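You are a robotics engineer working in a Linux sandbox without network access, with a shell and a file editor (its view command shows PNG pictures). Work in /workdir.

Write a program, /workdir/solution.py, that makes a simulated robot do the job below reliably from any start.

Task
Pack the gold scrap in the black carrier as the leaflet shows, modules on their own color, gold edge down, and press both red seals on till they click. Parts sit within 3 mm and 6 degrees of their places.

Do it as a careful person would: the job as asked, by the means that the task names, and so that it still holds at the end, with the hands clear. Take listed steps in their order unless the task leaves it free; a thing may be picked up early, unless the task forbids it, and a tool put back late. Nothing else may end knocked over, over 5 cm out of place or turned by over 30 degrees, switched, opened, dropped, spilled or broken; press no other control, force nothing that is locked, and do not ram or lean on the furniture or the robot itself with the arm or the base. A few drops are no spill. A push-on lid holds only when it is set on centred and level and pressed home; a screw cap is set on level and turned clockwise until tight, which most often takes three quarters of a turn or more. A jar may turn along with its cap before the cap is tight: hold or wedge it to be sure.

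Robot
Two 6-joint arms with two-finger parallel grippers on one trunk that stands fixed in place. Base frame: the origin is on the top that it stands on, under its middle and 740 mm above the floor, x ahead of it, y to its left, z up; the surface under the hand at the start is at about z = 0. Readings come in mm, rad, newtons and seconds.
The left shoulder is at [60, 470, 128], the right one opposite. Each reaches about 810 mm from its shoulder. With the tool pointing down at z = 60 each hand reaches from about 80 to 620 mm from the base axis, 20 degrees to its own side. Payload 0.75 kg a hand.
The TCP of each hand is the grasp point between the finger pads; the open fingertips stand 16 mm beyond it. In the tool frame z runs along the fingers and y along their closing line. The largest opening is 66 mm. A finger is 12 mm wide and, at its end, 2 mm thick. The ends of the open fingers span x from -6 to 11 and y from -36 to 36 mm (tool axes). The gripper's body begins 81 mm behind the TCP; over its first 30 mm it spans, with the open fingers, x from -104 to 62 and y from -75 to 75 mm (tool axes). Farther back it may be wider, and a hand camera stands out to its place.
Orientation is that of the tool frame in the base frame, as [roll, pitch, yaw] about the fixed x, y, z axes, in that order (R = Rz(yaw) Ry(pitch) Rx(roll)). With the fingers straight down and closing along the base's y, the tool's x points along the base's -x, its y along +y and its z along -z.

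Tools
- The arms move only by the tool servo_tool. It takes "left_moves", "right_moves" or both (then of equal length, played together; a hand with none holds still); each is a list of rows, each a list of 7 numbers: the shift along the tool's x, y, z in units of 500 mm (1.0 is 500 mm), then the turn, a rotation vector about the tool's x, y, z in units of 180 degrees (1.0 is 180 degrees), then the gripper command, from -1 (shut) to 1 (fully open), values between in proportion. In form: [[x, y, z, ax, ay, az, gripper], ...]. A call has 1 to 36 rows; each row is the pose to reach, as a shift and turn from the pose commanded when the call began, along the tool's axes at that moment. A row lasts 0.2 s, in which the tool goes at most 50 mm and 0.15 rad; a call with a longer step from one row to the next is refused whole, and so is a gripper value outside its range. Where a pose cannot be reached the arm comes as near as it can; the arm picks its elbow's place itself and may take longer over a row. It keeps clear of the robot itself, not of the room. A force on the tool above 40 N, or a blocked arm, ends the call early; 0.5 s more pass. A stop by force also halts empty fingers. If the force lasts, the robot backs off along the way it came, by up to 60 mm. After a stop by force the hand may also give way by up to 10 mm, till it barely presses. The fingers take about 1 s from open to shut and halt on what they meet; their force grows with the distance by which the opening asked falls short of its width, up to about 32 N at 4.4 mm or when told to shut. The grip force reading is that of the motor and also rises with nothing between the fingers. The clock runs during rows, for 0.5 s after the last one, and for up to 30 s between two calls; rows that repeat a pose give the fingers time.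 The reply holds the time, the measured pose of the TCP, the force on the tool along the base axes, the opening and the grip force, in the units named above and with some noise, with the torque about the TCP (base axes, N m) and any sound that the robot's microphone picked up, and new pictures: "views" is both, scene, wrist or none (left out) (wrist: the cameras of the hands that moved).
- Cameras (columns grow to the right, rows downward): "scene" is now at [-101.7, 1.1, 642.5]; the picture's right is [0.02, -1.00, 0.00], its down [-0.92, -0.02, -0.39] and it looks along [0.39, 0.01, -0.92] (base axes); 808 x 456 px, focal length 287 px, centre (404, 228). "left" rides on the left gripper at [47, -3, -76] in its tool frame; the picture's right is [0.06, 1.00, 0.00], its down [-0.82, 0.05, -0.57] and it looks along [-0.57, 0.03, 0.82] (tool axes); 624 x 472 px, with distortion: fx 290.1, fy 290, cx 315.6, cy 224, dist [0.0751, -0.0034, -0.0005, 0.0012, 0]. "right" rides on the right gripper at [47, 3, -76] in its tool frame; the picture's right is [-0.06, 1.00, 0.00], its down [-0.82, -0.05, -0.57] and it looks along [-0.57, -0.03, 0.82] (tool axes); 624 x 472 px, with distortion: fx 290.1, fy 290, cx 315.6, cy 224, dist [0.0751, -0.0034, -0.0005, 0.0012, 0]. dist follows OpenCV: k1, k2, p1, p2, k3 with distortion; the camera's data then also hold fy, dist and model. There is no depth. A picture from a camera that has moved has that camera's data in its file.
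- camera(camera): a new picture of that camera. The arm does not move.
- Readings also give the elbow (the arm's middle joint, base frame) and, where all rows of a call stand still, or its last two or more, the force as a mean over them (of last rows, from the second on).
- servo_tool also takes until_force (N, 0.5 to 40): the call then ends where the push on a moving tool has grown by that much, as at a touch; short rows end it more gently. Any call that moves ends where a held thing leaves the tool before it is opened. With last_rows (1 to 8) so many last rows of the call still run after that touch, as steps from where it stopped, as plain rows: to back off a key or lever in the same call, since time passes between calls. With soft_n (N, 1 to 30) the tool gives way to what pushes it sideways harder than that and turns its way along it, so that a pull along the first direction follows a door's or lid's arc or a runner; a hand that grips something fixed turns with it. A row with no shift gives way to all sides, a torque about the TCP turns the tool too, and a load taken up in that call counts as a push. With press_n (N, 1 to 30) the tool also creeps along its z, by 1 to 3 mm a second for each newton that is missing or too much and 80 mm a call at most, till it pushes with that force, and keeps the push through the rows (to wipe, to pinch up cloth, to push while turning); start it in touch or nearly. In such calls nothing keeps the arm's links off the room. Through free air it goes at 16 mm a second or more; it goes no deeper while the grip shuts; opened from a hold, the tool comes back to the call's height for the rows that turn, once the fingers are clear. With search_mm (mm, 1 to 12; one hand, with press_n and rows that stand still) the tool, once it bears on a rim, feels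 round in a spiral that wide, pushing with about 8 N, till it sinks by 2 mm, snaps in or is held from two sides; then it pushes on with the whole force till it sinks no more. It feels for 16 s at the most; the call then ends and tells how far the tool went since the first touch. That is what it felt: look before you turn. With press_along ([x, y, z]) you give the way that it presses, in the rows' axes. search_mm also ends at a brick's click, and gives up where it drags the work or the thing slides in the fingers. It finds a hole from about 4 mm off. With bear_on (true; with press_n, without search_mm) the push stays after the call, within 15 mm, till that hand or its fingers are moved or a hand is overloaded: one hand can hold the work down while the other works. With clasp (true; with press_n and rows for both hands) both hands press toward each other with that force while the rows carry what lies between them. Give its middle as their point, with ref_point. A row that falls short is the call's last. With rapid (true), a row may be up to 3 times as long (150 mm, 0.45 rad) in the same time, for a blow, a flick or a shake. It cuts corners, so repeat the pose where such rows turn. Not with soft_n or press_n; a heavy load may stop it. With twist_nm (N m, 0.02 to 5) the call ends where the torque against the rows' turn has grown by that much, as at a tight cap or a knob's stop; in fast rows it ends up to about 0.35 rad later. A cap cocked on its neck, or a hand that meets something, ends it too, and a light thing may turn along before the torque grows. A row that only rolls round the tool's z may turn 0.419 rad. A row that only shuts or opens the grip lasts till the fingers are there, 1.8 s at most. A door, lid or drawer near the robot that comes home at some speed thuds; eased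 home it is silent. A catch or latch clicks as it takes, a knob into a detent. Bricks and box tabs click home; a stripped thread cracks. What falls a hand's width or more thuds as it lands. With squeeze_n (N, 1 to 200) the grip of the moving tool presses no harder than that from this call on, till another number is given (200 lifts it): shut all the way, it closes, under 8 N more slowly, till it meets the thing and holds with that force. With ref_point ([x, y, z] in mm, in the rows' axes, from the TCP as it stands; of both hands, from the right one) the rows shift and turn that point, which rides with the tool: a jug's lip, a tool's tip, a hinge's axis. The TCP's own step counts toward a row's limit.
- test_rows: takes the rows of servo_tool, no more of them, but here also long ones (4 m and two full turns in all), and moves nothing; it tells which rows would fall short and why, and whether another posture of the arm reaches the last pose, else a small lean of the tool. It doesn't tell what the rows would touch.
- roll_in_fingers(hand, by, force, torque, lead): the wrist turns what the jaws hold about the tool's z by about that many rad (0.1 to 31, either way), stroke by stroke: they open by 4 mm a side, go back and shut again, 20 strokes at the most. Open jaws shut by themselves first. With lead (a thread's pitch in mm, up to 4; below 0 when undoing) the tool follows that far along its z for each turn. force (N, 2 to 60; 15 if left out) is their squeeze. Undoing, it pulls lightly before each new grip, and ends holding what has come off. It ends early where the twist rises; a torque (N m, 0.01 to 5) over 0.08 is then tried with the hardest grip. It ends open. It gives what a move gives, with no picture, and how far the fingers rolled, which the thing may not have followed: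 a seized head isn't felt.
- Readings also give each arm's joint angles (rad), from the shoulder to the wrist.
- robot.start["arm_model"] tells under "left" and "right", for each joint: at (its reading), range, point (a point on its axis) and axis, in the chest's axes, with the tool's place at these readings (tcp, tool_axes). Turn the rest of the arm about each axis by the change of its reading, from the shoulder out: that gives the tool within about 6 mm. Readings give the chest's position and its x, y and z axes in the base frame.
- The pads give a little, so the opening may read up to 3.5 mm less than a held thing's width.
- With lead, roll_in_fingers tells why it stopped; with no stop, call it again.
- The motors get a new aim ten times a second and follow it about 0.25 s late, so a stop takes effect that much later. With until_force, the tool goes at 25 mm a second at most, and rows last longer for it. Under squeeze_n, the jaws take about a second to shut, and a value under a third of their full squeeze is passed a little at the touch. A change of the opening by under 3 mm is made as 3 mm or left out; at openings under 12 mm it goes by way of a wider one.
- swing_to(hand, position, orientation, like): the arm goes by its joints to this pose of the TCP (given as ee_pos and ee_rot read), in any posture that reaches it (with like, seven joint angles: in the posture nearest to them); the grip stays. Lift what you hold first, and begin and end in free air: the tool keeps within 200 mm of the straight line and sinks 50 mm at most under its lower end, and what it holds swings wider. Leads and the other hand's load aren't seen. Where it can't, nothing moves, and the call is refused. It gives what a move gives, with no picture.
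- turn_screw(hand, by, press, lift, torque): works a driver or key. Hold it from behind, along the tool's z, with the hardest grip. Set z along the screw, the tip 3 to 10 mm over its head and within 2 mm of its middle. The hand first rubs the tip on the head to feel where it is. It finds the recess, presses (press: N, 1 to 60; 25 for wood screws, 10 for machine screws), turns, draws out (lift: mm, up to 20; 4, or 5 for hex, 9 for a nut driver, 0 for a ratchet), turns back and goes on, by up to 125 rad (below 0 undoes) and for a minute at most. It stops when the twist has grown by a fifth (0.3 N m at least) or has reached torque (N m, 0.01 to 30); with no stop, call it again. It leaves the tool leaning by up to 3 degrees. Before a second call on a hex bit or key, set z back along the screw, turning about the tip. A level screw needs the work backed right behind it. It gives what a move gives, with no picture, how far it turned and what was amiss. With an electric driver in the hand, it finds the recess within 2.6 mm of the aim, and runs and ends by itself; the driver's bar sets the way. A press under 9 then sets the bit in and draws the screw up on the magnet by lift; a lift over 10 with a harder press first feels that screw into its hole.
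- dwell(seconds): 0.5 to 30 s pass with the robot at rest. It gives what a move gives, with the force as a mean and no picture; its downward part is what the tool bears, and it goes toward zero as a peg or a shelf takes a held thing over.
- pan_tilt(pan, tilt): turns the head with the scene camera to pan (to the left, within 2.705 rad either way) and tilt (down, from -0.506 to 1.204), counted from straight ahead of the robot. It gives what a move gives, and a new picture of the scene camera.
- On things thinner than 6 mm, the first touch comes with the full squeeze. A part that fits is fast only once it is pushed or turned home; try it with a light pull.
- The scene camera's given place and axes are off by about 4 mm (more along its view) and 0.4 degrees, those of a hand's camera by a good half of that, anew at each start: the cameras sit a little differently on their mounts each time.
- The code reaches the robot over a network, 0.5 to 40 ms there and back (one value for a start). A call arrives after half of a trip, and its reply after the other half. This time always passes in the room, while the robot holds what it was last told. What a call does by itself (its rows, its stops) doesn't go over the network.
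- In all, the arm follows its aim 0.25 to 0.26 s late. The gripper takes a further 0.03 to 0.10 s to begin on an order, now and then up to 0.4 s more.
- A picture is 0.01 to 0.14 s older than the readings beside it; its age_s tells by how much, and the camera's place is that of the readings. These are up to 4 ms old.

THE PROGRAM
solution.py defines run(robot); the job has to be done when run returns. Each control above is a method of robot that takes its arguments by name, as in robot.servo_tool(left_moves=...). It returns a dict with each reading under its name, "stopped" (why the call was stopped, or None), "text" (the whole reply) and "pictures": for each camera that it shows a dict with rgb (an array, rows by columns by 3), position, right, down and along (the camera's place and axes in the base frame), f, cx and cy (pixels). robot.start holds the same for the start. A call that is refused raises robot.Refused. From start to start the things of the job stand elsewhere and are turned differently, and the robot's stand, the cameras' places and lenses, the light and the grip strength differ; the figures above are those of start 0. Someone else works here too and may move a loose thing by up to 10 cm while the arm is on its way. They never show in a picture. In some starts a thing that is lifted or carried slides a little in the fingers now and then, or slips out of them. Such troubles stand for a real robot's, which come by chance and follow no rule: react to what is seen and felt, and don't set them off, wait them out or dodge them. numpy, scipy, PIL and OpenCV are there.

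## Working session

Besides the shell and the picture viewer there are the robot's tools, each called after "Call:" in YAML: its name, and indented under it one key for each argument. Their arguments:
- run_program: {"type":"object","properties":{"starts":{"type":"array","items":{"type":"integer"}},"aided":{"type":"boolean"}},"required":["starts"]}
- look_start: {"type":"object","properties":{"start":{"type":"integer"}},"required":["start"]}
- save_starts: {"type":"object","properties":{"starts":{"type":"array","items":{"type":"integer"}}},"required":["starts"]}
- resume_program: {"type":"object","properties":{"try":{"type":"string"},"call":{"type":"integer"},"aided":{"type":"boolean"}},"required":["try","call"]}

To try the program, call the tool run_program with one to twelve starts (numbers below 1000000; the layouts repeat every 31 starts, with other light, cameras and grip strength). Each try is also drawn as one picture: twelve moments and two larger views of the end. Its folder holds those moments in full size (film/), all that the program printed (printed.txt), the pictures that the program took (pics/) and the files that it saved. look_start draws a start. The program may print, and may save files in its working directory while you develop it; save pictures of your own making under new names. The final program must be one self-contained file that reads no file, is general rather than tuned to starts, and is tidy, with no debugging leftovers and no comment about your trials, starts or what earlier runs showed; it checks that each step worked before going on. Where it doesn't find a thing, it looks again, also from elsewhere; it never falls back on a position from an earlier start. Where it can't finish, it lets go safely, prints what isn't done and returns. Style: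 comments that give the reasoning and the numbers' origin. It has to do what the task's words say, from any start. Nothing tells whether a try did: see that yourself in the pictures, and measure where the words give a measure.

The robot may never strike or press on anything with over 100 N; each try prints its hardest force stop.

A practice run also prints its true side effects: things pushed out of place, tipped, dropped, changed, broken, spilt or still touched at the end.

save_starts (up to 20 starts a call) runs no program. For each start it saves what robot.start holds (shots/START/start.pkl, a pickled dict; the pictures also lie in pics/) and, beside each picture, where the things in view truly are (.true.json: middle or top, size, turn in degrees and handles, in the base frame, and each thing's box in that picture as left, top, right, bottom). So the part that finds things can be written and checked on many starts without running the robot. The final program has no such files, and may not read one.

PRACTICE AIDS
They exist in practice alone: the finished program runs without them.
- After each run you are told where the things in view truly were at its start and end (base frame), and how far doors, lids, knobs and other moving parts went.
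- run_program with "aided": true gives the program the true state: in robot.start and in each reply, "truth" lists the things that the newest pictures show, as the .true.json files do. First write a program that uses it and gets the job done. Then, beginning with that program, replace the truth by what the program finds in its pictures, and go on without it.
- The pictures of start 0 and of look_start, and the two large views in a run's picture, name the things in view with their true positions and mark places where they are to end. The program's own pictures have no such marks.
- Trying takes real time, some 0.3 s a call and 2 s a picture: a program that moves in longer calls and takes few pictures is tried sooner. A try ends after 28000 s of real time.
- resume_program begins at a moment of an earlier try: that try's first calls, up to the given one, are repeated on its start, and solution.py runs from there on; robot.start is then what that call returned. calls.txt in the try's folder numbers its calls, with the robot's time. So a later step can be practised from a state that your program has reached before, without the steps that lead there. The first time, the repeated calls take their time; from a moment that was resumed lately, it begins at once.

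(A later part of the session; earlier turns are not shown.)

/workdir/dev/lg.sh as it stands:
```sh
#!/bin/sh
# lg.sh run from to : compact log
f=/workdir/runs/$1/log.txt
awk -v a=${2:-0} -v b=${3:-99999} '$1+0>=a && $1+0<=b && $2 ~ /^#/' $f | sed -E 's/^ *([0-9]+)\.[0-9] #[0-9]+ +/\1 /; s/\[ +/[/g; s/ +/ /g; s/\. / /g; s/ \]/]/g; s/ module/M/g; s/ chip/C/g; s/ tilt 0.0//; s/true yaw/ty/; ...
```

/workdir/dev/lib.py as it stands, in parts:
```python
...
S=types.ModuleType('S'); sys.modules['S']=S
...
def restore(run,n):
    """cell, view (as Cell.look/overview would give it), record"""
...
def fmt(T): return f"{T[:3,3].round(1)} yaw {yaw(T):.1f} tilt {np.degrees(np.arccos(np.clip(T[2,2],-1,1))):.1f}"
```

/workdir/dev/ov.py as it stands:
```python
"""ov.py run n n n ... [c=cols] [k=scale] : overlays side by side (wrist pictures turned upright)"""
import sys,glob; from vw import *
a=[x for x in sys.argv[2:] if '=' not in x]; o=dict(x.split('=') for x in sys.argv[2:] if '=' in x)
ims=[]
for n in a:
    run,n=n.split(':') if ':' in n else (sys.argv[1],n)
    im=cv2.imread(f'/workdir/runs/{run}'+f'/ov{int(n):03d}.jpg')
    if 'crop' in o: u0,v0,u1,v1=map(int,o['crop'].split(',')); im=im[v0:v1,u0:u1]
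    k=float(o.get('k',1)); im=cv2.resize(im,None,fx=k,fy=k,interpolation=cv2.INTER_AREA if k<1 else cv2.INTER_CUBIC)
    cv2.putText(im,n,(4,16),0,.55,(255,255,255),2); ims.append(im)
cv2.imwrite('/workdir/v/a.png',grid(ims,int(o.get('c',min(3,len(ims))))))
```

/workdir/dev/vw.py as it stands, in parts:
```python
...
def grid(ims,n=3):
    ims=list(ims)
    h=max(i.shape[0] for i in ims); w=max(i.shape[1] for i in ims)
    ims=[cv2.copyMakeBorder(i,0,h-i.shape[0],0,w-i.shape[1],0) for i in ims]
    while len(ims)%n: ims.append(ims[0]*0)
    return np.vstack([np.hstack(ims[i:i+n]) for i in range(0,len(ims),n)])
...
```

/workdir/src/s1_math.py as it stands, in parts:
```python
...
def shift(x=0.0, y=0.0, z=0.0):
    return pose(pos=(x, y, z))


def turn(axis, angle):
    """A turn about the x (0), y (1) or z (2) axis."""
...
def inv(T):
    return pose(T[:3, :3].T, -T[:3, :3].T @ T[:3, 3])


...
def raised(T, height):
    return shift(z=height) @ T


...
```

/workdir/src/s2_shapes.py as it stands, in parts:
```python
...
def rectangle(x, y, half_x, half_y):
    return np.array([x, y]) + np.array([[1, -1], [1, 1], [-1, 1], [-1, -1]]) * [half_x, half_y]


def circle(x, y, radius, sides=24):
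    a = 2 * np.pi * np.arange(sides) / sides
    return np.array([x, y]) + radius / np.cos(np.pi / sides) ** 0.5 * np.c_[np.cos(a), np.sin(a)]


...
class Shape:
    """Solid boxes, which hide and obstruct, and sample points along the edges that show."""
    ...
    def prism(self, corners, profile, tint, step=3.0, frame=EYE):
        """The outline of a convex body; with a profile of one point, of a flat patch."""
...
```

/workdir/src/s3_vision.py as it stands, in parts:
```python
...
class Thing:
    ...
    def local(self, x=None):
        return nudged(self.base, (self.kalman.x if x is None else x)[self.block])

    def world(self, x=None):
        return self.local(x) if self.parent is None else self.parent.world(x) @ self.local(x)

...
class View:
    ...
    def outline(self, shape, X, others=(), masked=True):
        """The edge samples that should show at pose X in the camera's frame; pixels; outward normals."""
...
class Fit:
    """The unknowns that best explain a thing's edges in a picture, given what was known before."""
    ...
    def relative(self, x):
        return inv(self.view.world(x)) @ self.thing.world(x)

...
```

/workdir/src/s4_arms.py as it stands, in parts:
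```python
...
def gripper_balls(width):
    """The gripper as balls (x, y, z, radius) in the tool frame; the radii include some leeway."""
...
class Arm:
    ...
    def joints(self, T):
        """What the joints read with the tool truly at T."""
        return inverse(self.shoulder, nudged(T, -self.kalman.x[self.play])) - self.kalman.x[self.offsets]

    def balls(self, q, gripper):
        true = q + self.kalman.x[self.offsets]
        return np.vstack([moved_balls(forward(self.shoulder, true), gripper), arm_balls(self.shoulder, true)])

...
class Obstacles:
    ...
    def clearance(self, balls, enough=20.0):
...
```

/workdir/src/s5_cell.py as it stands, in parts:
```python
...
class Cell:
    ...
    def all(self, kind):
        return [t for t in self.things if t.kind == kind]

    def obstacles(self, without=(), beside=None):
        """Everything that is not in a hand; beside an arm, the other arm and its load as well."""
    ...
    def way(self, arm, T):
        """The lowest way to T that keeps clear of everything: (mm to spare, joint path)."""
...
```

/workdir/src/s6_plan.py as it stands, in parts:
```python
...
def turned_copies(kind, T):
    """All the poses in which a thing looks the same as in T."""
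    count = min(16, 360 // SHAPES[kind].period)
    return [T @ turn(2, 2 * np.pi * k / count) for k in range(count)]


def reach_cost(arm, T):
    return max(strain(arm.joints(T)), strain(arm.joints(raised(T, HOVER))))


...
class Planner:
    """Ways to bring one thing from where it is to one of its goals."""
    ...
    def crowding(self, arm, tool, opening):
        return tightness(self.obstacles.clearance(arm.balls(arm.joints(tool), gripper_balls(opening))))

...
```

```bash
cd /workdir/dev && python3 ov.py 017_start0 180 181 194 017_start21:150 c=2 k=1; grep -n "misfit" ../runs/017_start21/log.txt | tail -8 | cut -c1-150; grep -n -B7 "lid sits askew" ../runs/017_start21/log.txt | cut -c1-200
```

```text
649: 907.5 #444   misfit [-0.5  0.5  0.5] z [0.8 0.9 0.3 0.1] F [-0.2, -0.8, 2.0] w 17.5 aim-q [ 0.4 -0.9 -1.4]
660: 912.6 #450   misfit [-0.8  1.1  2.4] z [-8.7 -6.4 13.5 11.1] 
700: 937.0 #472   misfit [-0.8  0.6  0.4] z [0.6 0.4 0.2 0.3] F [1.4, -0.1, 2.9] w 17.5 aim-q [ 0.6 -0.2 -1.5]
711: 942.1 #478   misfit [-0.2  0.4 -0.2] z [-0.4 -0.  -0.  -0.4] 
766: 985.6 #509   misfit [-0.3 -0.5  5.5] z [5.5 5.5 5.5 5.5] F [-0.2, -1.6, 1.7] w 16.7 aim-q [-0.   0.4 -2.3]
778: 993.9 #517   misfit [-0.2 -0.5  1.5] z [1.5 1.5 1.5 1.5] 
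830:1034.7 #546   misfit [-0.  -0.1  5.3] z [5.3 5.3 5.3 5.3] F [-0.1, 2.5, 1.3] w 16.9 aim-q [ 0.2  0.6 -2.4]
842:1043.8 #554   misfit [ 0.3 -0.8  2.3] z [2.3 2.3 2.3 2.3] 
654- 912.6 #449   look 154 right
655- 912.6 #449    ok   carrier0 48/48e2.1s0.1 [168.9  20.   -0. ] yaw -79.0 tilt 0.0  ERR [-4.1 -1.  -0. ] true yaw -79.0 tilt 0
656- 912.6 #449    ok   lid0 39/49e1.4s2.6 30/43e0.5s1.2 [168.3  18.1  11. ] yaw -78.4 tilt 3.7  ERR [-3.9 -4.2  3. ] true yaw 101.0 tilt 0
657- 912.6 #450   look 155 left
658- 912.6 #450    FAIL carrier0 0/0e0.0s0.0 0/0e0.0s0.0 [168.9  19.8  -0. ] yaw -78.9 tilt 0.0  ERR [-4.1 -1.2 -0. ] true yaw -79.0 tilt 0
659- 912.6 #450    ok   lid0 56/58e2.5s5.1 [168.1  22.2  10.4] yaw -78.8 tilt 4.5  ERR [-3.9 -0.6  2.2] true yaw 101.0 tilt 0
660- 912.6 #450   misfit [-0.8  1.1  2.4] z [-8.7 -6.4 13.5 11.1] 
661: 912.6 #450 TROUBLE the lid sits askew
```

View /workdir/v/a.png

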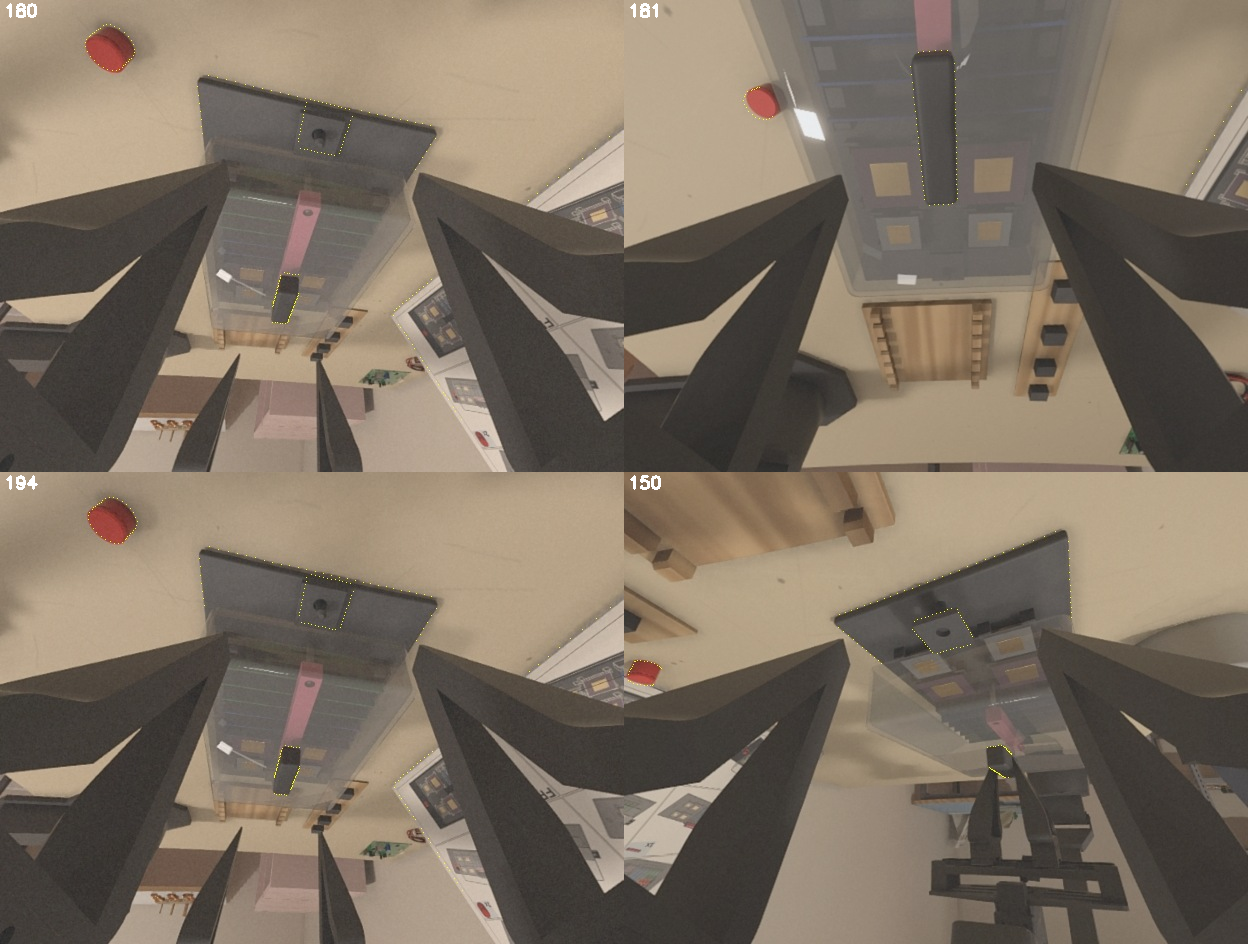

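```bash
cd /workdir/dev && grep -n -m1 -B9 -A8 "carrier is not" ../runs/017_start7/log.txt | cut -c1-210;  for s in 4 8 7; do echo == $s; grep -B9 "module sits askew" ../runs/017_start$s/log.txt | grep -v -e carrier0 -e grip -e verify | cut -c1-200; done
```

```text
755- 796.7 #481    ok   lid0 36/36e2.8s0.5 [210.9 -16.7  31.5] yaw -80.8 tilt 0.2 nudge [-0.38 -0.16  0.51  0.11 -0.02  0.05] ERR [-3.1  1.4 -2.5] true yaw 99.0 tilt 1
756- 800.1 #482   approach l miss [-1.41  0.03 -2.34  4.27  3.29  1.78] lead [ -5. -10.  -4.  -4.  -1.  -7.] q2 1.15
757- 802.8 #483   approach l miss [ 0.57 -0.19 -0.98  3.19 -0.98  1.14] lead [ -4. -12.  -5.  -3.  -1.  -5.] q2 1.14
758- 802.8 #484   look 183 right
759- 802.8 #484    FAIL carrier0 21/61e0.7s1.9 39/68e0.6s2.0 [209.  -17.1   0.7] yaw 99.3 tilt 0.4  ERR [-2.   3.1 -3.3] true yaw 99.0 tilt 1
760- 802.8 #484    ok   lid0 34/84e0.7s1.9 28/71e0.1s2.0 [210.4 -17.2  27.9] yaw -80.5 tilt 0.6 nudge [-0.54 -0.1   0.58  0.06 -0.32  0.05] ERR [-2.8  2.2 -3.1] true yaw 100.0 tilt 1
761- 802.8 #485   look 184 left
762- 802.8 #485    FAIL carrier0 0/0e0.0s0.0 0/0e0.0s0.0 [209.  -17.1   0.7] yaw 99.3 tilt 0.4  ERR [-2.   3.1 -3.3] true yaw 99.0 tilt 1
763- 802.8 #485    ok   lid0 36/36e2.8s0.5 [210.3 -17.9  27.9] yaw -80.5 tilt 0.5 nudge [-0.67 -0.1   0.56  0.06 -0.28  0.03] ERR [-2.8  1.4 -3.1] true yaw 100.0 tilt 1
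764: 802.8 #485 TROUBLE the carrier is not where it was
765- 802.8 #485 regroup
766- 802.8 #485 PACK lid0 [0. 0. 8.] yaw 0.0 tilt 0.0
767- 802.8 #485 find carrier0 [209.02 -17.05   0.68]
768- 802.8 #485 park left
769- 829.5 #488 park right
770- 836.7 #492   look 185 scene
771- 836.7 #492    FAIL carrier0 51/334e-5.0s0.8 186/295e-0.1s0.4 46/180e-0.9s1.5 185/295e-0.1s0.5 [209.  -17.1   0.7] yaw 99.3 tilt 0.4  ERR [-16.  -11.9   0.7] true yaw 105.0 tilt 0
772- 840.9 #493   look 186 scene
== 4
 249.5 #141   look 47 right
 249.5 #141    ok   green module1 58/118e-0.7s2.7 68/117e-0.3s1.8 67/116e-0.4s1.8 61/103e-0.1s3.0 [202.8 109.4   7.1] yaw 179.7 tilt 2.5  ERR [-1.3  0.7 -0.9] true yaw 91.0 tilt 0
 249.5 #142   look 48 left
 249.5 #142    ok   green module1 43/62e0.8s2.4 46/62e1.5s1.0 [213.2 109.7   7.6] yaw -179.8 tilt 3.0  ERR [ 8.5  1.3 -0.4] true yaw 91.0 tilt 0
 249.5 #142   misfit [10.9  0.4 -0.4] z [-3.4 -3.5  2.6  2.6] 
 249.5 #142 TROUBLE the green module sits askew
--
 375.6 #206   look 69 left
 375.6 #206    ok   green module0 47/80e-0.2s4.8 56/68e0.9s0.5 51/62e0.9s1.6 39/69e-0.4s2.4 [202.1  90.2   7.2] yaw -179.6 tilt 1.6  ERR [-0.9 -1.2 -0.8] true yaw 91.0 tilt 0
 375.6 #207   look 70 right
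 375.6 #207    ok   green module0 28/59e0.2s1.3 37/56e1.4s0.8 [193.7  90.7   8.3] yaw -179.7 tilt 1.3  ERR [-9.  -0.5  0.3] true yaw 91.0 tilt 0
 375.6 #207   misfit [-9.   0.2  0.3] z [ 1.4  1.4 -0.9 -0.8] 
 375.6 #207 TROUBLE the green module sits askew
== 8
 152.5 #81   look 25 right
 152.5 #81    ok   green module2 104/110e4.6s0.8 [217.5 129.5   7.5] yaw -11.0 tilt 1.0  ERR [-2.4  2.8 -0.5] true yaw -102.0 tilt 0
 152.5 #82   look 26 left
 152.5 #82    ok   green module2 23/59e-0.5s2.3 41/54e1.7s1.0 [228.1 127.2   8.4] yaw -11.5 tilt 1.9  ERR [7.7 0.5 0.4] true yaw -102.0 tilt 0
 152.5 #82   misfit [10.9 -3.   0.4] z [ 2.4  2.4 -1.7 -1.7] 
 152.5 #82 TROUBLE the green module sits askew
--
 279.9 #158   look 48 right
 279.9 #158    ok   green module1 26/117e-1.2s3.1 32/118e-1.1s2.3 62/104e-0.0s1.8 54/92e0.0s2.9 [214.9 110.6   7.7] yaw 168.0 tilt 1.4  ERR [-0.2  2.2 -0.3] true yaw 78.0 tilt 0
 279.9 #159   look 49 left
 279.9 #159    ok   green module1 39/62e0.2s1.6 50/56e1.7s1.2 [203.4 113.8   8.4] yaw 167.9 tilt 2.6  ERR [-11.    5.5   0.3] true yaw 78.0 tilt 0
 279.9 #159   misfit [-11.2   2.6   0.4] z [ 3.2  3.2 -2.5 -2.5] 
 279.9 #159 TROUBLE the green module sits askew
== 7
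 124.6 #79   look 36 left
 124.6 #79    ok   green module2 68/120e1.4s4.7 86/118e1.7s3.1 70/115e0.2s2.9 48/114e-0.9s3.2 [257.1 -74.4   9.3] yaw -170.0 tilt 12.8  ERR [10.4  2.3  0.9] true yaw 98.0 tilt 0
 124.6 #80   look 37 right
 124.6 #80    ok   green module2 23/57e-0.4s1.9 24/48e0.0s2.0 [257.1 -75.9   8.5] yaw -172.0 tilt 13.2  ERR [10.5  0.7  0.1] true yaw 98.0 tilt 0
 124.6 #80   misfit [15.4  4.4  0.4] z [0.3 0.  0.5 0.8] 
 124.6 #80 TROUBLE the green module sits askew
```

```bash
cd /workdir/dev && grep -A16 -m1 "left the tool" ../runs/017_start1/log.txt | cut -c1-210; grep -n "heard" ../runs/017_start*/log.txt | cut -c1-220
```

```text
  85.5 #41    !! servo_tool stopped in row 6 (right hand): the held thing left the tool; the commanded pose is now the measured one []
  85.5 #41 TROUBLE the right arm was stopped: stopped in row 6 (right hand): the held thing left the tool; the commanded pose is now the measured one
  85.5 #41 regroup
  85.5 #41 TROUBLE the green module has slipped out
  85.5 #41 PACK green module2 [-100.    0.    8.] yaw 90.0 tilt 0.0
  85.5 #41 find green module2 [238.64 -80.12  64.08]
  85.5 #41 park right
  98.4 #45   look 16 scene
  98.4 #45    FAIL green module2 42/123e-0.6s4.2 32/123e-1.4s0.6 20/62e0.0s0.8 20/62e-0.1s2.6 [238.6 -80.1  64.1] yaw -0.0 tilt 0.2  ERR [ 9.7  0.8 56.1] true yaw -90.0 tilt 0
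 100.4 #46   look 17 scene
 100.4 #46    FAIL green module2 41/123e-0.9s4.2 19/62e-0.2s1.1 43/123e-0.6s2.2 40/123e-0.6s4.2 [238.6 -80.1  64.1] yaw -0.0 tilt 0.2  ERR [ 9.7  0.8 56.1] true yaw -90.0 tilt 0
 100.4 #46 hunt green module2 [238.64 -80.12  64.08]
 105.4 #48   look 18 right
 105.4 #48    ok   green module2 27/62e0.5s0.1 39/62e0.4s0.0 47/62e1.4s3.6 47/62e1.4s3.6 [232.6 -78.8   0. ] yaw 0.1 tilt 0.0  ERR [ 3.6  2.2 -8. ] true yaw -90.0 tilt 0
 105.4 #48 confirm green module2 <<run_path>.View object at 0x7f3082359650>
 109.9 #50   look 19 right
 109.9 #50    ok   green module2 51/62e2.3s1.5 52/62e2.4s0.4 [231.7 -80.7   6.5] yaw 0.0 tilt 0.0  ERR [ 2.7  0.3 -1.5] true yaw -90.0 tilt 0
../runs/017_start13/log.txt:714: 695.7 #455    !! servo_tool None ['heard: snap']
../runs/017_start21/log.txt:767: 988.6 #510    !! servo_tool None ['heard: snap']
../runs/017_start21/log.txt:831:1037.7 #547    !! servo_tool None ['heard: snap']
../runs/017_start4/log.txt:1033:1124.5 #693    !! servo_tool None ['heard: snap']
../runs/017_start7/log.txt:880: 944.1 #558    !! servo_tool None ['heard: snap']
../runs/017_start7/log.txt:917: 976.7 #582    !! servo_tool stopped in row 9 (right hand): the held thing left the tool; the commanded pose is now the measured one ['heard: thud']
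../runs/017_start8/log.txt:852:1009.1 #592    !! servo_tool None ['heard: snap']
../runs/017_start8/log.txt:888:1035.0 #613    !! servo_tool stopped in row 8 (left hand): the held thing left the tool; the commanded pose is now the measured one ['heard: thud']
```

```bash
cd /workdir/dev && W=170 ./lg.sh 017_start7 700 797 | grep -v "FAIL carrier0 0/0" | tail -48; W=200 ./lg.sh 017_start4 1045 1090 | grep -e misfit -e TROUBLE -e seal -e '!!' | tail -8
```

```text
733 approach l miss [0.09 0.51 1.21 -2.14 1.96 3.05] lead [-3 -15 4 -2 -10 -4.] q2 1.15
733 look 171 right
733 ok carrier0 70/86e2.4s1.9 70/86e2.4s1.7 [209.3 -16.4 0.6] yaw 99.5 tilt 0.3 ERR [-1.7 3.8 -3.4] ty 99.0 tilt 1
733 ok bar0 99/115e4.6s1.1 99/115e4.6s1.0 [217.2 -64.8 57.8] yaw -80.3 tilt 0.6 nudge [-0.91 -0.07 1.19 0.2 0.31 0.05] ERR [-3.8 2.3 -3.4] ty -80.0 tilt 2
733 look 172 left
733 ok carrier0 54/55e4.2s2.6 [209.2 -16.4 0.6] yaw 99.4 tilt 0.3 ERR [-1.8 3.8 -3.4] ty 99.0 tilt 1
733 ok bar0 75/77e3.0s0.6 [217.7 -64.7 57.3] yaw -80.4 tilt 0.4 nudge [-0.86 -0.09 1.14 0.23 0.32 0.04] ERR [-2.2 2.3 -3.9] ty -80.0 tilt 2
735 look 173 right
735 ok carrier0 72/87e2.7s0.9 72/87e2.7s0.9 [209.5 -16.3 0.6] yaw 99.4 tilt 0.3 ERR [-1.5 3.8 -3.4] ty 99.0 tilt 1
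735 ok bar0 97/111e4.2s0.4 96/113e3.9s0.2 [217 -65.9 39.8] yaw -80.4 tilt 0.7 nudge [-0.83 -0.08 1.17 0.21 0.26 0.04] ERR [-3 3.2 -4.4] ty -80.0 tilt 2
735 look 174 left
735 ok carrier0 32/36e1.7s2.6 32/36e1.7s1.7 [209.2 -16.5 0.6] yaw 99.3 tilt 0.3 ERR [-1.8 3.7 -3.4] ty 99.0 tilt 1
735 ok bar0 77/77e3.1s0.8 [217.4 -66.2 39.5] yaw -80.5 tilt 0.4 nudge [-0.81 -0.1 1 0.26 0.4 0.03] ERR [-2.6 2.8 -3.7] ty -80.0 tilt 2
735 misfit [0.1 -0.6 0.7] z [0.8 0.8 0.5 0.5] F [-0.4, -0.9, 2.5] w 14.7 aim-q [0.1 0.7 -1.9]
735 release left
738 grip l 34 -> 33.9 F 0.0
741 grip l 66 -> 65.9 F 0.1
741 verify left bar0 [-50 0 38.] yaw 180.0
741 look 175 right
741 ok carrier0 72/87e2.7s0.9 72/87e2.7s0.9 [209.7 -16.2 0.6] yaw 99.4 tilt 0.3 ERR [-1.3 3.9 -3.4] ty 99.0 tilt 1
741 ok bar0 129/138e4.7s0.7 [217.4 -65.8 39.5] yaw -80.2 tilt 1.0 ERR [-2.7 3.3 -3.7] ty -80.0 tilt 1
741 look 176 left
741 ok carrier0 82/102e2.2s1.4 82/101e2.7s1.3 [209.6 -16.3 0.6] yaw 99.4 tilt 0.3 ERR [-1.4 3.9 -3.4] ty 99.0 tilt 1
741 ok bar0 87/87e3.3s2.7 [217.3 -65.7 39.3] yaw -80.4 tilt 0.3 ERR [-2.7 3.3 -3.9] ty -80.0 tilt 1
741 misfit [-0.3 -0.2 0.5] z [0.4 0.4 0.5 0.5] 
741 PACK lid0 [0 0 8.] yaw 0.0
741 take left lid0 G([0 0 59.] z [0 0 -1.] x [-1 0 -0.])
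747 look 177 left
747 ok lid0 58/58e2.8s2.2 [323.5 316.2 -0.1] yaw 5.8 ERR [-4.5 2.2 -0.1] ty -174.0 tilt 0
748 grip l 34 -> 33.9 F 0.0
751 approach l miss [-0.14 -0.12 1.24 -7.28 -10.11 0.01] lead [-4 -14 3 -1 -9 -3.] q2 2.13
753 approach l miss [0.1 -0.09 1.18 0.95 1.35 -0.41] lead [-4 -4 -4 0 0 -4.] q2 2.14
756 grip l 0 -> 17.6 F 33.1
757 look 178 left
757 ok lid0 36/36e2.8s0.4 [323 317.2 56.3] yaw 6.2 tilt 0.1 nudge [-0.3 0.01 0.47 0.01 0.06 0.01] ERR [-4 3.2 -0.7] ty -174.0 tilt 0
757 insert left [0 0 8.] yaw 180.0
757 park right
793 look 179 right
793 ok carrier0 47/79e1.3s4.2 39/79e0.4s4.4 [209.4 -17.1 0.7] yaw 99.3 tilt 0.4 ERR [-1.7 3.1 -3.3] ty 99.0 tilt 1
793 ok lid0 34/86e0.9s2.7 18/53e0.4s2.3 [205.2 -12 58.1] yaw -80.9 tilt 1.5 nudge [-0.01 -0.14 0.49 0.1 0.49 0.1] ERR [-4.3 2.1 -2.9] ty 99.0 tilt 1
793 look 180 left
793 ok lid0 35/36e2.7s0.7 36/36e2.8s0.3 [205.3 -12.9 57.9] yaw -80.8 tilt 1.5 nudge [-0.08 -0.15 0.44 0.1 0.28 0.07] ERR [-4.2 1.3 -3.1] ty 99.0 tilt 1
796 approach l miss [1.04 0.5 -4.26 7.25 -1.55 -2.87] lead [-4 -3 -2 0 -4 -4.] q2 1.14
796 look 181 right
796 ok carrier0 34/68e1.0s0.9 38/69e0.4s2.0 [209.2 -17.1 0.7] yaw 99.3 tilt 0.4 ERR [-1.8 3.1 -3.3] ty 99.0 tilt 1
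796 ok lid0 32/84e0.4s1.7 30/71e0.3s1.3 [211.1 -15.9 31.3] yaw -80.9 tilt 0.3 nudge [-0.22 -0.16 0.52 0.11 0.03 0.08] ERR [-3 2.2 -3.7] ty 99.0 tilt 1
796 look 182 left
796 ok lid0 36/36e2.8s0.5 [210.9 -16.7 31.5] yaw -80.8 tilt 0.2 nudge [-0.38 -0.16 0.51 0.11 -0.02 0.05] ERR [-3.1 1.4 -2.5] ty 99.0 tilt 1
1075 ok seal1 15/16e2.5s0.3 15/15e2.8s0.6 [202.1 185.1 17.4] yaw -22.1 tilt 0.3 nudge [1.58 0.02 0.24 -0.12 1.91 -0.01] ERR [1.1 0.1 0.7] ty 130.0 tilt 2
1075 misfit [0.2 0 4.4] z [4.4 4.4 4.4 4.4] F [0.0, -1.6, 1.2] w 17.0 aim-q [0.2 -0.1 -1]
1084 verify left seal1 [-152 0 13.2] yaw 67.5
1084 FAIL seal1 0/0e0.0s0.0 0/0e0.0s0.0 [201.9 185.1 13] yaw -22.2 tilt 0.1 ERR [-0.1 0.1 -1.7] ty 113.0 tilt 0
1084 ok seal1 27/30e2.2s1.4 27/29e2.4s1.0 [202.8 184.8 15.1] yaw -22.2 tilt 1.7 ERR [0.6 -0.1 0.4] ty 113.0 tilt 0
1084 misfit [0.7 -0.4 2.1] z [2.1 2.1 2.1 2.1] 
1084 PACK seal0 [152 0 13.2] yaw 0.0
1084 take right seal0 G([0 0 8.] z [-0.17 0 -0.98] x [-0.98 0 0.17])
```

```bash
cd /workdir/dev && grep "carrier0" ../runs/017_start7/log.txt | sed -E 's/^ *([0-9]+)\.[0-9] #([0-9]+).*\[([^]]*)\] yaw ([-0-9.]+).*ERR \[([^]]*)\] true yaw ([-0-9.]+) tilt ([0-9]+)/\1 #\2 \3 | \5 | \6 t\7/' | awk '{x=$3-$7; y=$4-$8; z=$5-$9; k=sprintf("%.0f %.0f %.0f %s %s",x/2,y/2,z,$11,$12); if(k!=p) print $1,$2,x,y,z,$11,$12; p=k}' | head -40
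```

```text
5 #3 232 19 0 98.0 t0
85 #43 232 18.9 0 98.0 t0
85 #44 232 19 0 98.0 t0
118 #74 233 18.9 0 98.0 t0
124 #79 233 19 0 98.0 t0
147 #92 212 -20 4 100.0 t1
151 #95 213.9 -20 6 99.0 t4
160 #100 212 -20 4 100.0 t1
168 #106 211 -20 4 99.0 t1
203 #133 211 -21.1 4 99.0 t1
209 #139 211 -21 4 99.0 t1
209 #140 211 -21.1 4 99.0 t1
245 #156 211 -21 4 99.0 t1
249 #159 211 -21.1 4 99.0 t1
252 #162 211 -21 4 99.0 t1
252 #163 211 -21.1 4 99.0 t1
255 #166 211 -21 4 99.0 t1
259 #169 211 -21.1 4 99.0 t1
262 #172 211 -21 4 99.0 t1
266 #174 211 -21.1 4 99.0 t1
280 #186 212 -20 4 99.0 t1
802.8 #485 -0.68 0 0  
836 #492 225 -5.2 0 105.0 t0
840.9 #493 -0.68 0 0  
849 #496 225 -5 0 105.0 t0
849.0 #496 0 0 0  
853 #498 225 -5 0 105.0 t0
967 #577 225 -14 23 103.0 t8
967.3 #578 1.6 0 0  
980 #585 291 -245 20 111.0 t0
985.1 #586 1.6 0 0  
993 #589 291 -245 20 111.0 t0
1121.3 #652 1.6 0 0  
1126 #655 291 -245 20 111.0 t0
1130.5 #656 1.6 0 0  
1138 #659 291 -245 20 111.0 t0
```

```bash
cd /workdir/dev && W=170 ./lg.sh 017_start7 108 152 | grep -v -e "FAIL carrier0 0/0" -e approach | tail -50; python3 ov.py 017_start7 34 35 36 37 38 39 c=3 k=0.66
```

```text
108 ok carrier0 329/331e18.0s0.7 [227.4 18.8 0] yaw 97.8 ERR [-4.6 -0.2 0] ty 98.0 tilt 0
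108 ok greenM2 105/108e3.4s0.6 [237.1 -80.1 35.1] yaw -172.2 tilt 4.2 nudge [-2.16 -1.02 0.64 0.26 -0.15 0.39] ERR [-4.8 -0.9 -0.9] ty 98.0 tilt 4
108 look 29 right
108 ok carrier0 175/175e12.9s0.7 [227.4 18.8 0] yaw 97.8 ERR [-4.6 -0.2 0] ty 98.0 tilt 0
111 look 30 left
111 ok carrier0 330/332e18.0s0.2 [227.4 18.8 0] yaw 97.8 ERR [-4.6 -0.2 0] ty 98.0 tilt 0
111 ok greenM2 101/108e3.3s0.8 [236.8 -80.1 35.9] yaw -172.2 tilt 4.2 nudge [-2.14 -1.08 0.71 0.31 -0.13 0.4] ERR [-5.1 -1 -1.1] ty 98.0 tilt 4
111 look 31 right
111 ok carrier0 175/176e12.3s1.0 [227.3 18.8 0] yaw 97.8 ERR [-4.6 -0.2 0] ty 98.0 tilt 0
115 look 32 left
115 ok carrier0 331/332e17.9s0.3 [227.4 18.8 0] yaw 97.8 ERR [-4.6 -0.2 0] ty 98.0 tilt 0
115 ok greenM2 102/107e3.1s0.8 [236.6 -82 33.4] yaw -172.2 tilt 4.1 nudge [-2.3 -1.11 0.68 0.36 -0.06 0.41] ERR [-5.3 -0.8 -0.6] ty 98.0 tilt 4
115 look 33 right
115 ok carrier0 182/182e13.6s0.6 [227.4 18.8 0] yaw 97.8 ERR [-4.6 -0.2 0] ty 98.0 tilt 0
118 look 34 left
118 ok carrier0 308/317e15.0s0.6 [228 18.9 0] yaw 98.0 ERR [-5 -0.1 0] ty 98.0 tilt 0
118 ok greenM2 26/101e-1.1s3.3 37/98e-0.4s1.4 28/89e-0.8s1.5 47/96e-0.3s2.6 [241.9 -80.4 7.1] yaw -172.3 tilt 0.3 nudge [-2.3 -1.11 0.7 0.33 0.1 0.42] ERR [-5.1 -0.4 -0.9
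118 look 35 right
118 ok carrier0 123/128e10.4s1.1 [228 18.9 0] yaw 98.0 ERR [-5 0 0.] ty 98.0 tilt 0
118 misfit [-1.8 1.3 -1.1] z [-1 -1 -1.2 -1.2] F [-1.3, -1.2, 10.3] w 2.9 aim-q [0.5 -1.5 -2.9]
118 release right
121 grip r 16 -> 15.7 F 0.2
124 grip r 66 -> 65.9 F 0.0
124 verify right greenM2 [-100 0 8.] yaw 90.0
124 look 36 left
124 ok carrier0 323/326e16.1s0.3 [227.9 18.7 0] yaw 98.0 ERR [-5.1 -0.3 0] ty 98.0 tilt 0
124 ok greenM2 68/120e1.4s4.7 86/118e1.7s3.1 70/115e0.2s2.9 48/114e-0.9s3.2 [257.1 -74.4 9.3] yaw -170.0 tilt 12.8 ERR [10.4 2.3 0.9] ty 98.0 tilt 0
124 look 37 right
124 ok carrier0 315/315e15.8s0.4 [227.8 18.8 0] yaw 98.0 ERR [-5.2 -0.2 0] ty 98.0 tilt 0
124 ok greenM2 23/57e-0.4s1.9 24/48e0.0s2.0 [257.1 -75.9 8.5] yaw -172.0 tilt 13.2 ERR [10.5 0.7 0.1] ty 98.0 tilt 0
124 misfit [15.4 4.4 0.4] z [0.3 0 0.5 0.8] 
124 TROUBLE the greenM sits askew
124 regroup
124 PACK greenM2 [-100 0 8.] yaw 90.0
124 take right greenM2 G([44 0 19.] z [0 0 -1.] x [1 0 -0.])
133 look 38 right
133 ok greenM2 47/62e0.8s2.0 59/62e2.5s1.8 [242.6 -75.9 8.4] yaw -171.9 tilt 13.1 ERR [-3.9 0.7 -0] ty 98.0 tilt 0
134 grip r 16 -> 16.3 F 0.1
142 grip r 0 -> 3.8 F 33.0
143 insert right [-100 0 8.] yaw 90.0
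147 look 39 left
147 FAIL carrier0 62/304e-5.3s2.1 96/307e-4.4s4.3 [227.7 18.9 0] yaw 98.0 ERR [15.7 38.9 -4] ty 100.0 tilt 1
147 FAIL greenM2 17/84e-1.1s3.7 18/90e-1.2s3.1 20/107e-2.0s3.7 20/95e-1.4s4.0 [244.8 -83.4 70.4] yaw -171.7 tilt 3.5 nudge [0 0 0 0 0 0.] ERR [1.9 -1.4 17.3] ty 98.0 tilt
147 look 40 right
147 ok carrier0 89/203e-2.4s3.8 106/208e0.8s4.9 [233.1 2 0.1] yaw 99.5 ERR [21.1 22 -3.9] ty 100.0 tilt 1
151 look 41 left
151 ok carrier0 125/352e-2.9s6.9 149/346e-2.0s3.1 [234.2 3.4 0.1] yaw 104.6 ERR [20.3 23.4 -5.9] ty 99.0 tilt 4
151 ok greenM2 55/98e0.2s5.5 62/85e0.9s4.3 58/100e0.5s3.6 22/108e-2.1s3.7 [253.7 -95.1 31.7] yaw -170.5 tilt 11.3 nudge [8.6 0.17 9.64 0.02 15.47 0.01] ERR [-4.4 -0.7 -2.
151 look 42 right
151 ok carrier0 42/162e-2.3s5.9 121/179e4.4s5.9 [237.2 -16.6 0.1] yaw 98.2 tilt 0.1 ERR [23.2 3.4 -5.9] ty 99.0 tilt 4
```

View /workdir/v/a.png

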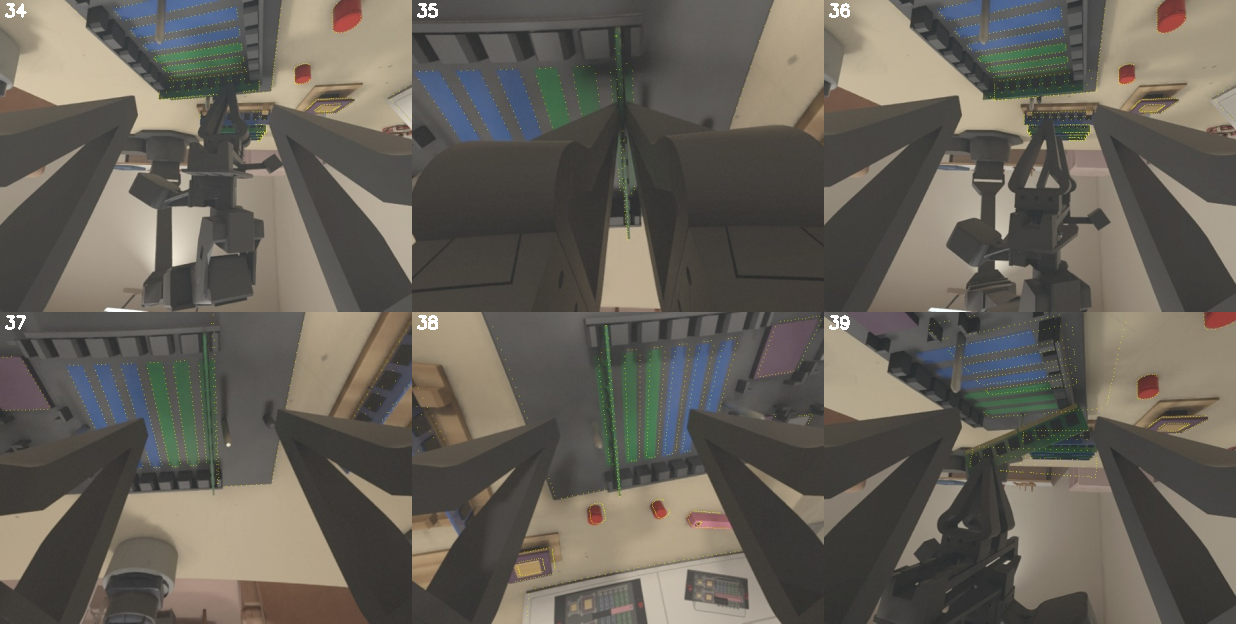

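```bash
cd /workdir/runs/017_start4 && ls | grep -v -e '^ov' -e '^st' ; grep -n "press_n" calls.txt | cut -c1-260; head -3 calls.txt | cut -c1-300; cd ../../dev; W=200 ./lg.sh 017_start4 1075 1084;  W=200 ./lg.sh 017_start4 1119 1131 | grep -v carrier0
```

```text
calls.txt
film
film.png
log.txt
pics
printed.txt
solution.py
1 2.1 s swing_to
2 4.2 s swing_to
3 5.2 s pan_tilt
1075 look 230 right
1075 FAIL carrier0 0/0e0.0s0.0 0/0e0.0s0.0 [203.3 33.1 -0] yaw -89.6 tilt 0.1 ERR [-0.6 0.1 -0] ty -89.0 tilt 0
1075 FAIL seal1 0/0e0.0s0.0 0/0e0.0s0.0 [202.6 183.7 17.3] yaw -22.1 tilt 0.4 nudge [1.56 0.01 0.4 -0.08 2.03 -0.01] ERR [1.5 -1.2 0.6] ty 130.0 tilt 2
1075 look 231 left
1075 ok carrier0 19/19e2.0s0.7 19/19e2.0s0.5 [202.7 33.1 -0] yaw -89.7 tilt 0.1 ERR [-1.2 0.1 -0] ty -89.0 tilt 0
1075 ok seal1 15/16e2.5s0.3 15/15e2.8s0.6 [202.1 185.1 17.4] yaw -22.1 tilt 0.3 nudge [1.58 0.02 0.24 -0.12 1.91 -0.01] ERR [1.1 0.1 0.7] ty 130.0 tilt 2
1075 misfit [0.2 0 4.4] z [4.4 4.4 4.4 4.4] F [0.0, -1.6, 1.2] w 17.0 aim-q [0.2 -0.1 -1]
1078 release left
1081 grip l 32 -> 31.9 F 0.0
1119 approach r miss [-1.17 -0.75 0.06 0.86 -0.03 -1.57] lead [-2 -8 4 5 -6 -5.] q2 2.04
1119 look 240 left
1119 FAIL seal0 0/5e0.0s0.0 0/5e0.0s0.0 [202.3 -119.2 28.7] yaw -89.8 tilt 0.1 nudge [1.17 -0.03 -1.24 0.09 1.54 0.01] ERR [-3.6 -1.1 1] ty 75.0 tilt 1
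1119 look 241 right
1119 ok seal0 13/13e2.8s0.1 13/13e2.8s0.2 [202.5 -117.3 28.7] yaw -89.9 tilt 0.2 nudge [1.18 -0.03 -1.28 0.11 1.44 0.01] ERR [-3.4 0.8 1] ty 75.0 tilt 1
1121 look 242 left
1121 FAIL seal0 0/0e0.0s0.0 0/0e0.0s0.0 [203.4 -119.2 16.4] yaw -90.0 tilt 0.3 nudge [1.18 -0.03 -1.28 0.11 1.44 0.01] ERR [-3.6 -0.2 0.7] ty 74.0 tilt 6
1121 look 243 right
1121 ok seal0 6/13e0.5s0.5 25/26e2.5s2.0 [203.8 -119 18.9] yaw -90.0 tilt 10.9 nudge [-0.17 0.06 -4.16 0.13 -9.26 0.01] ERR [-3.2 1.6 3] ty 74.0 tilt 6
1121 misfit [0.2 -0.6 5.5] z [5.5 5.5 5.5 5.5] F [-0.5, -0.3, 0.3] w 16.5 aim-q [-0.4 -1.2 -0.1]
1124 !! servo_tool None ['heard: snap']
1124 release right
1126 grip r 32 -> 31.6 F 0.0
1129 grip r 66 -> 65.9 F 0.1
1129 verify right seal0 [152 0 13.2] yaw 0.0
1129 look 244 left
1129 FAIL seal0 0/0e0.0s0.0 0/0e0.0s0.0 [203.6 -118.3 13.4] yaw -89.7 tilt 0.1 ERR [-3.4 0.7 -0.3] ty 68.0 tilt 0
1129 look 245 right
1129 ok seal0 26/29e2.5s1.3 31/36e2.2s1.3 [203.8 -118.8 15.2] yaw -89.7 tilt 2.1 ERR [-3.2 0.5 1.5] ty 68.0 tilt 0
1129 misfit [-0.1 -0.5 1.8] z [1.8 1.8 1.8 1.8] 
1129 park left
```

```bash
cd /workdir/dev && cat > t20.py <<'E'
from lib import *
c,v,d=restore('017_start1',125)
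arm=c.arms[0]; t=arm.held; seat=S.shift(99,38,13.45)@S.turn(2,np.pi/2)
T=S.raised(c.carrier.world()@S.raised(seat,9.5)@S.inv(t.local()),42)
print(fmt(arm.world()),arm.q, fmt(T),arm.joints(T))
t0=time.time(); sp,path=c.way(arm,T); print(sp,path,time.time()-t0)
ob=c.obstacles(beside=arm); g=S.gripper_balls(arm.width)
for q in [arm.q]+path: print(q,ob.clearance(arm.balls(q,g)))
for cp in S.turned_copies('small chip',S.shift(99,38,13.45)):
    tool=c.carrier.world()@cp@arm.grasp.T; print(arm.joints(tool),S.reach_cost(arm,tool),S.Planner(c,t).crowding(arm,tool,arm.grasp.opening))
E
python3 t20.py; W=200 ./lg.sh 017_start1 640 726 | grep -e PACK -e take -e set_down -e park -e misfit
```

```text
[224.9   1.4  70.3] yaw 179.2 tilt 159.3 [-1.11  0.67  1.12 -0.33  1.53 -0.98] [ 55.4 144.6  82.2] yaw -9.9 tilt 159.9 [-1.8   0.02  2.09  0.39  1.09  1.38]
-12.692271316295944 [array([-1.11,  0.64,  1.  , -0.33,  1.68, -1.03]), array([-1.45, -0.3 ,  1.91,  0.02,  1.65,  0.2 ]), array([-1.8 , -0.05,  2.01,  0.37,  1.22,  1.44]), array([-1.8 ,  0.02,  2.09,  0.39,  1.09,  1.38])] 17.230817556381226
[-1.11  0.67  1.12 -0.33  1.53 -0.98] 20.0
[-1.11  0.64  1.   -0.33  1.68 -1.03] 20.0
[-1.45 -0.3   1.91  0.02  1.65  0.2 ] 20.0
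[-1.8  -0.05  2.01  0.37  1.22  1.44] 2.5470299783474672
[-1.8   0.02  2.09  0.39  1.09  1.38] 2.547029978347439
[-1.51 -0.06  2.42 -0.2   0.46 -2.68] 0.0 inf
[-1.8   0.13  2.16  0.44  0.93  1.29] 0.0 0.9159133259942022
[-1.6   0.34  1.83  0.04  1.32  0.19] 0.0 inf
[-1.35  0.2   2.06 -0.38  1.06 -0.89] 0.0 inf
684 misfit [0.7 -1.3 3.2] z [3.1 2.8 3.3 3.5] F [-2.2, 3.7, 15.9] w 34.2 aim-q [-0.7 1.1 -3.9]
688 misfit [0.4 0.6 -0.5] z [-0.4 -0.5 -0.5 -0.5] F [-1.3, 0.1, 4.5] w 34.2 aim-q [-0.4 -0.4 -0.8]
693 misfit [0.4 0.5 -0.7] z [-0.8 -0.7 -0.6 -0.7] 
693 PACK smallC1 [99 38 13.4] yaw 0.0
693 take right smallC1 G([0 0 1.] z [0 0 -1.] x [-1 0 -0.])
709 set_down right [220 0 0.] yaw 90.0
```

```bash
cd /workdir/dev && cat > t21.py <<'E'
from lib import *
sh=S.Shape(); sh.prism(S.rectangle(0,0,130,79),[(0,0),(0,56)],S.DARK,14)
ims=[]
for run,n in (('017_start7',177),('017_start0',181),('017_start7',179),('017_start21',155)):
    c,v,d=restore(run,n); t=c.all('lid')[0]
    f=S.Fit(c.kalman,v,t,c.things)
    im=np.ascontiguousarray(v.rgb[:,:,::-1]); im=np.clip((im-np.percentile(im,20))/(np.percentile(im,98)-np.percentile(im,20))*230+10,0,255).astype('uint8')
    rows,uv,nn=v.outline(sh,f.relative(f.x))
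    for u in uv: cv2.circle(im,tuple(int(round(x)) for x in u),1,(0,0,255),-1)
    ims.append(im)
cv2.imwrite('/workdir/v/a.png',grid(ims,2))
E
python3 t21.py
```

```text
(no output)
```

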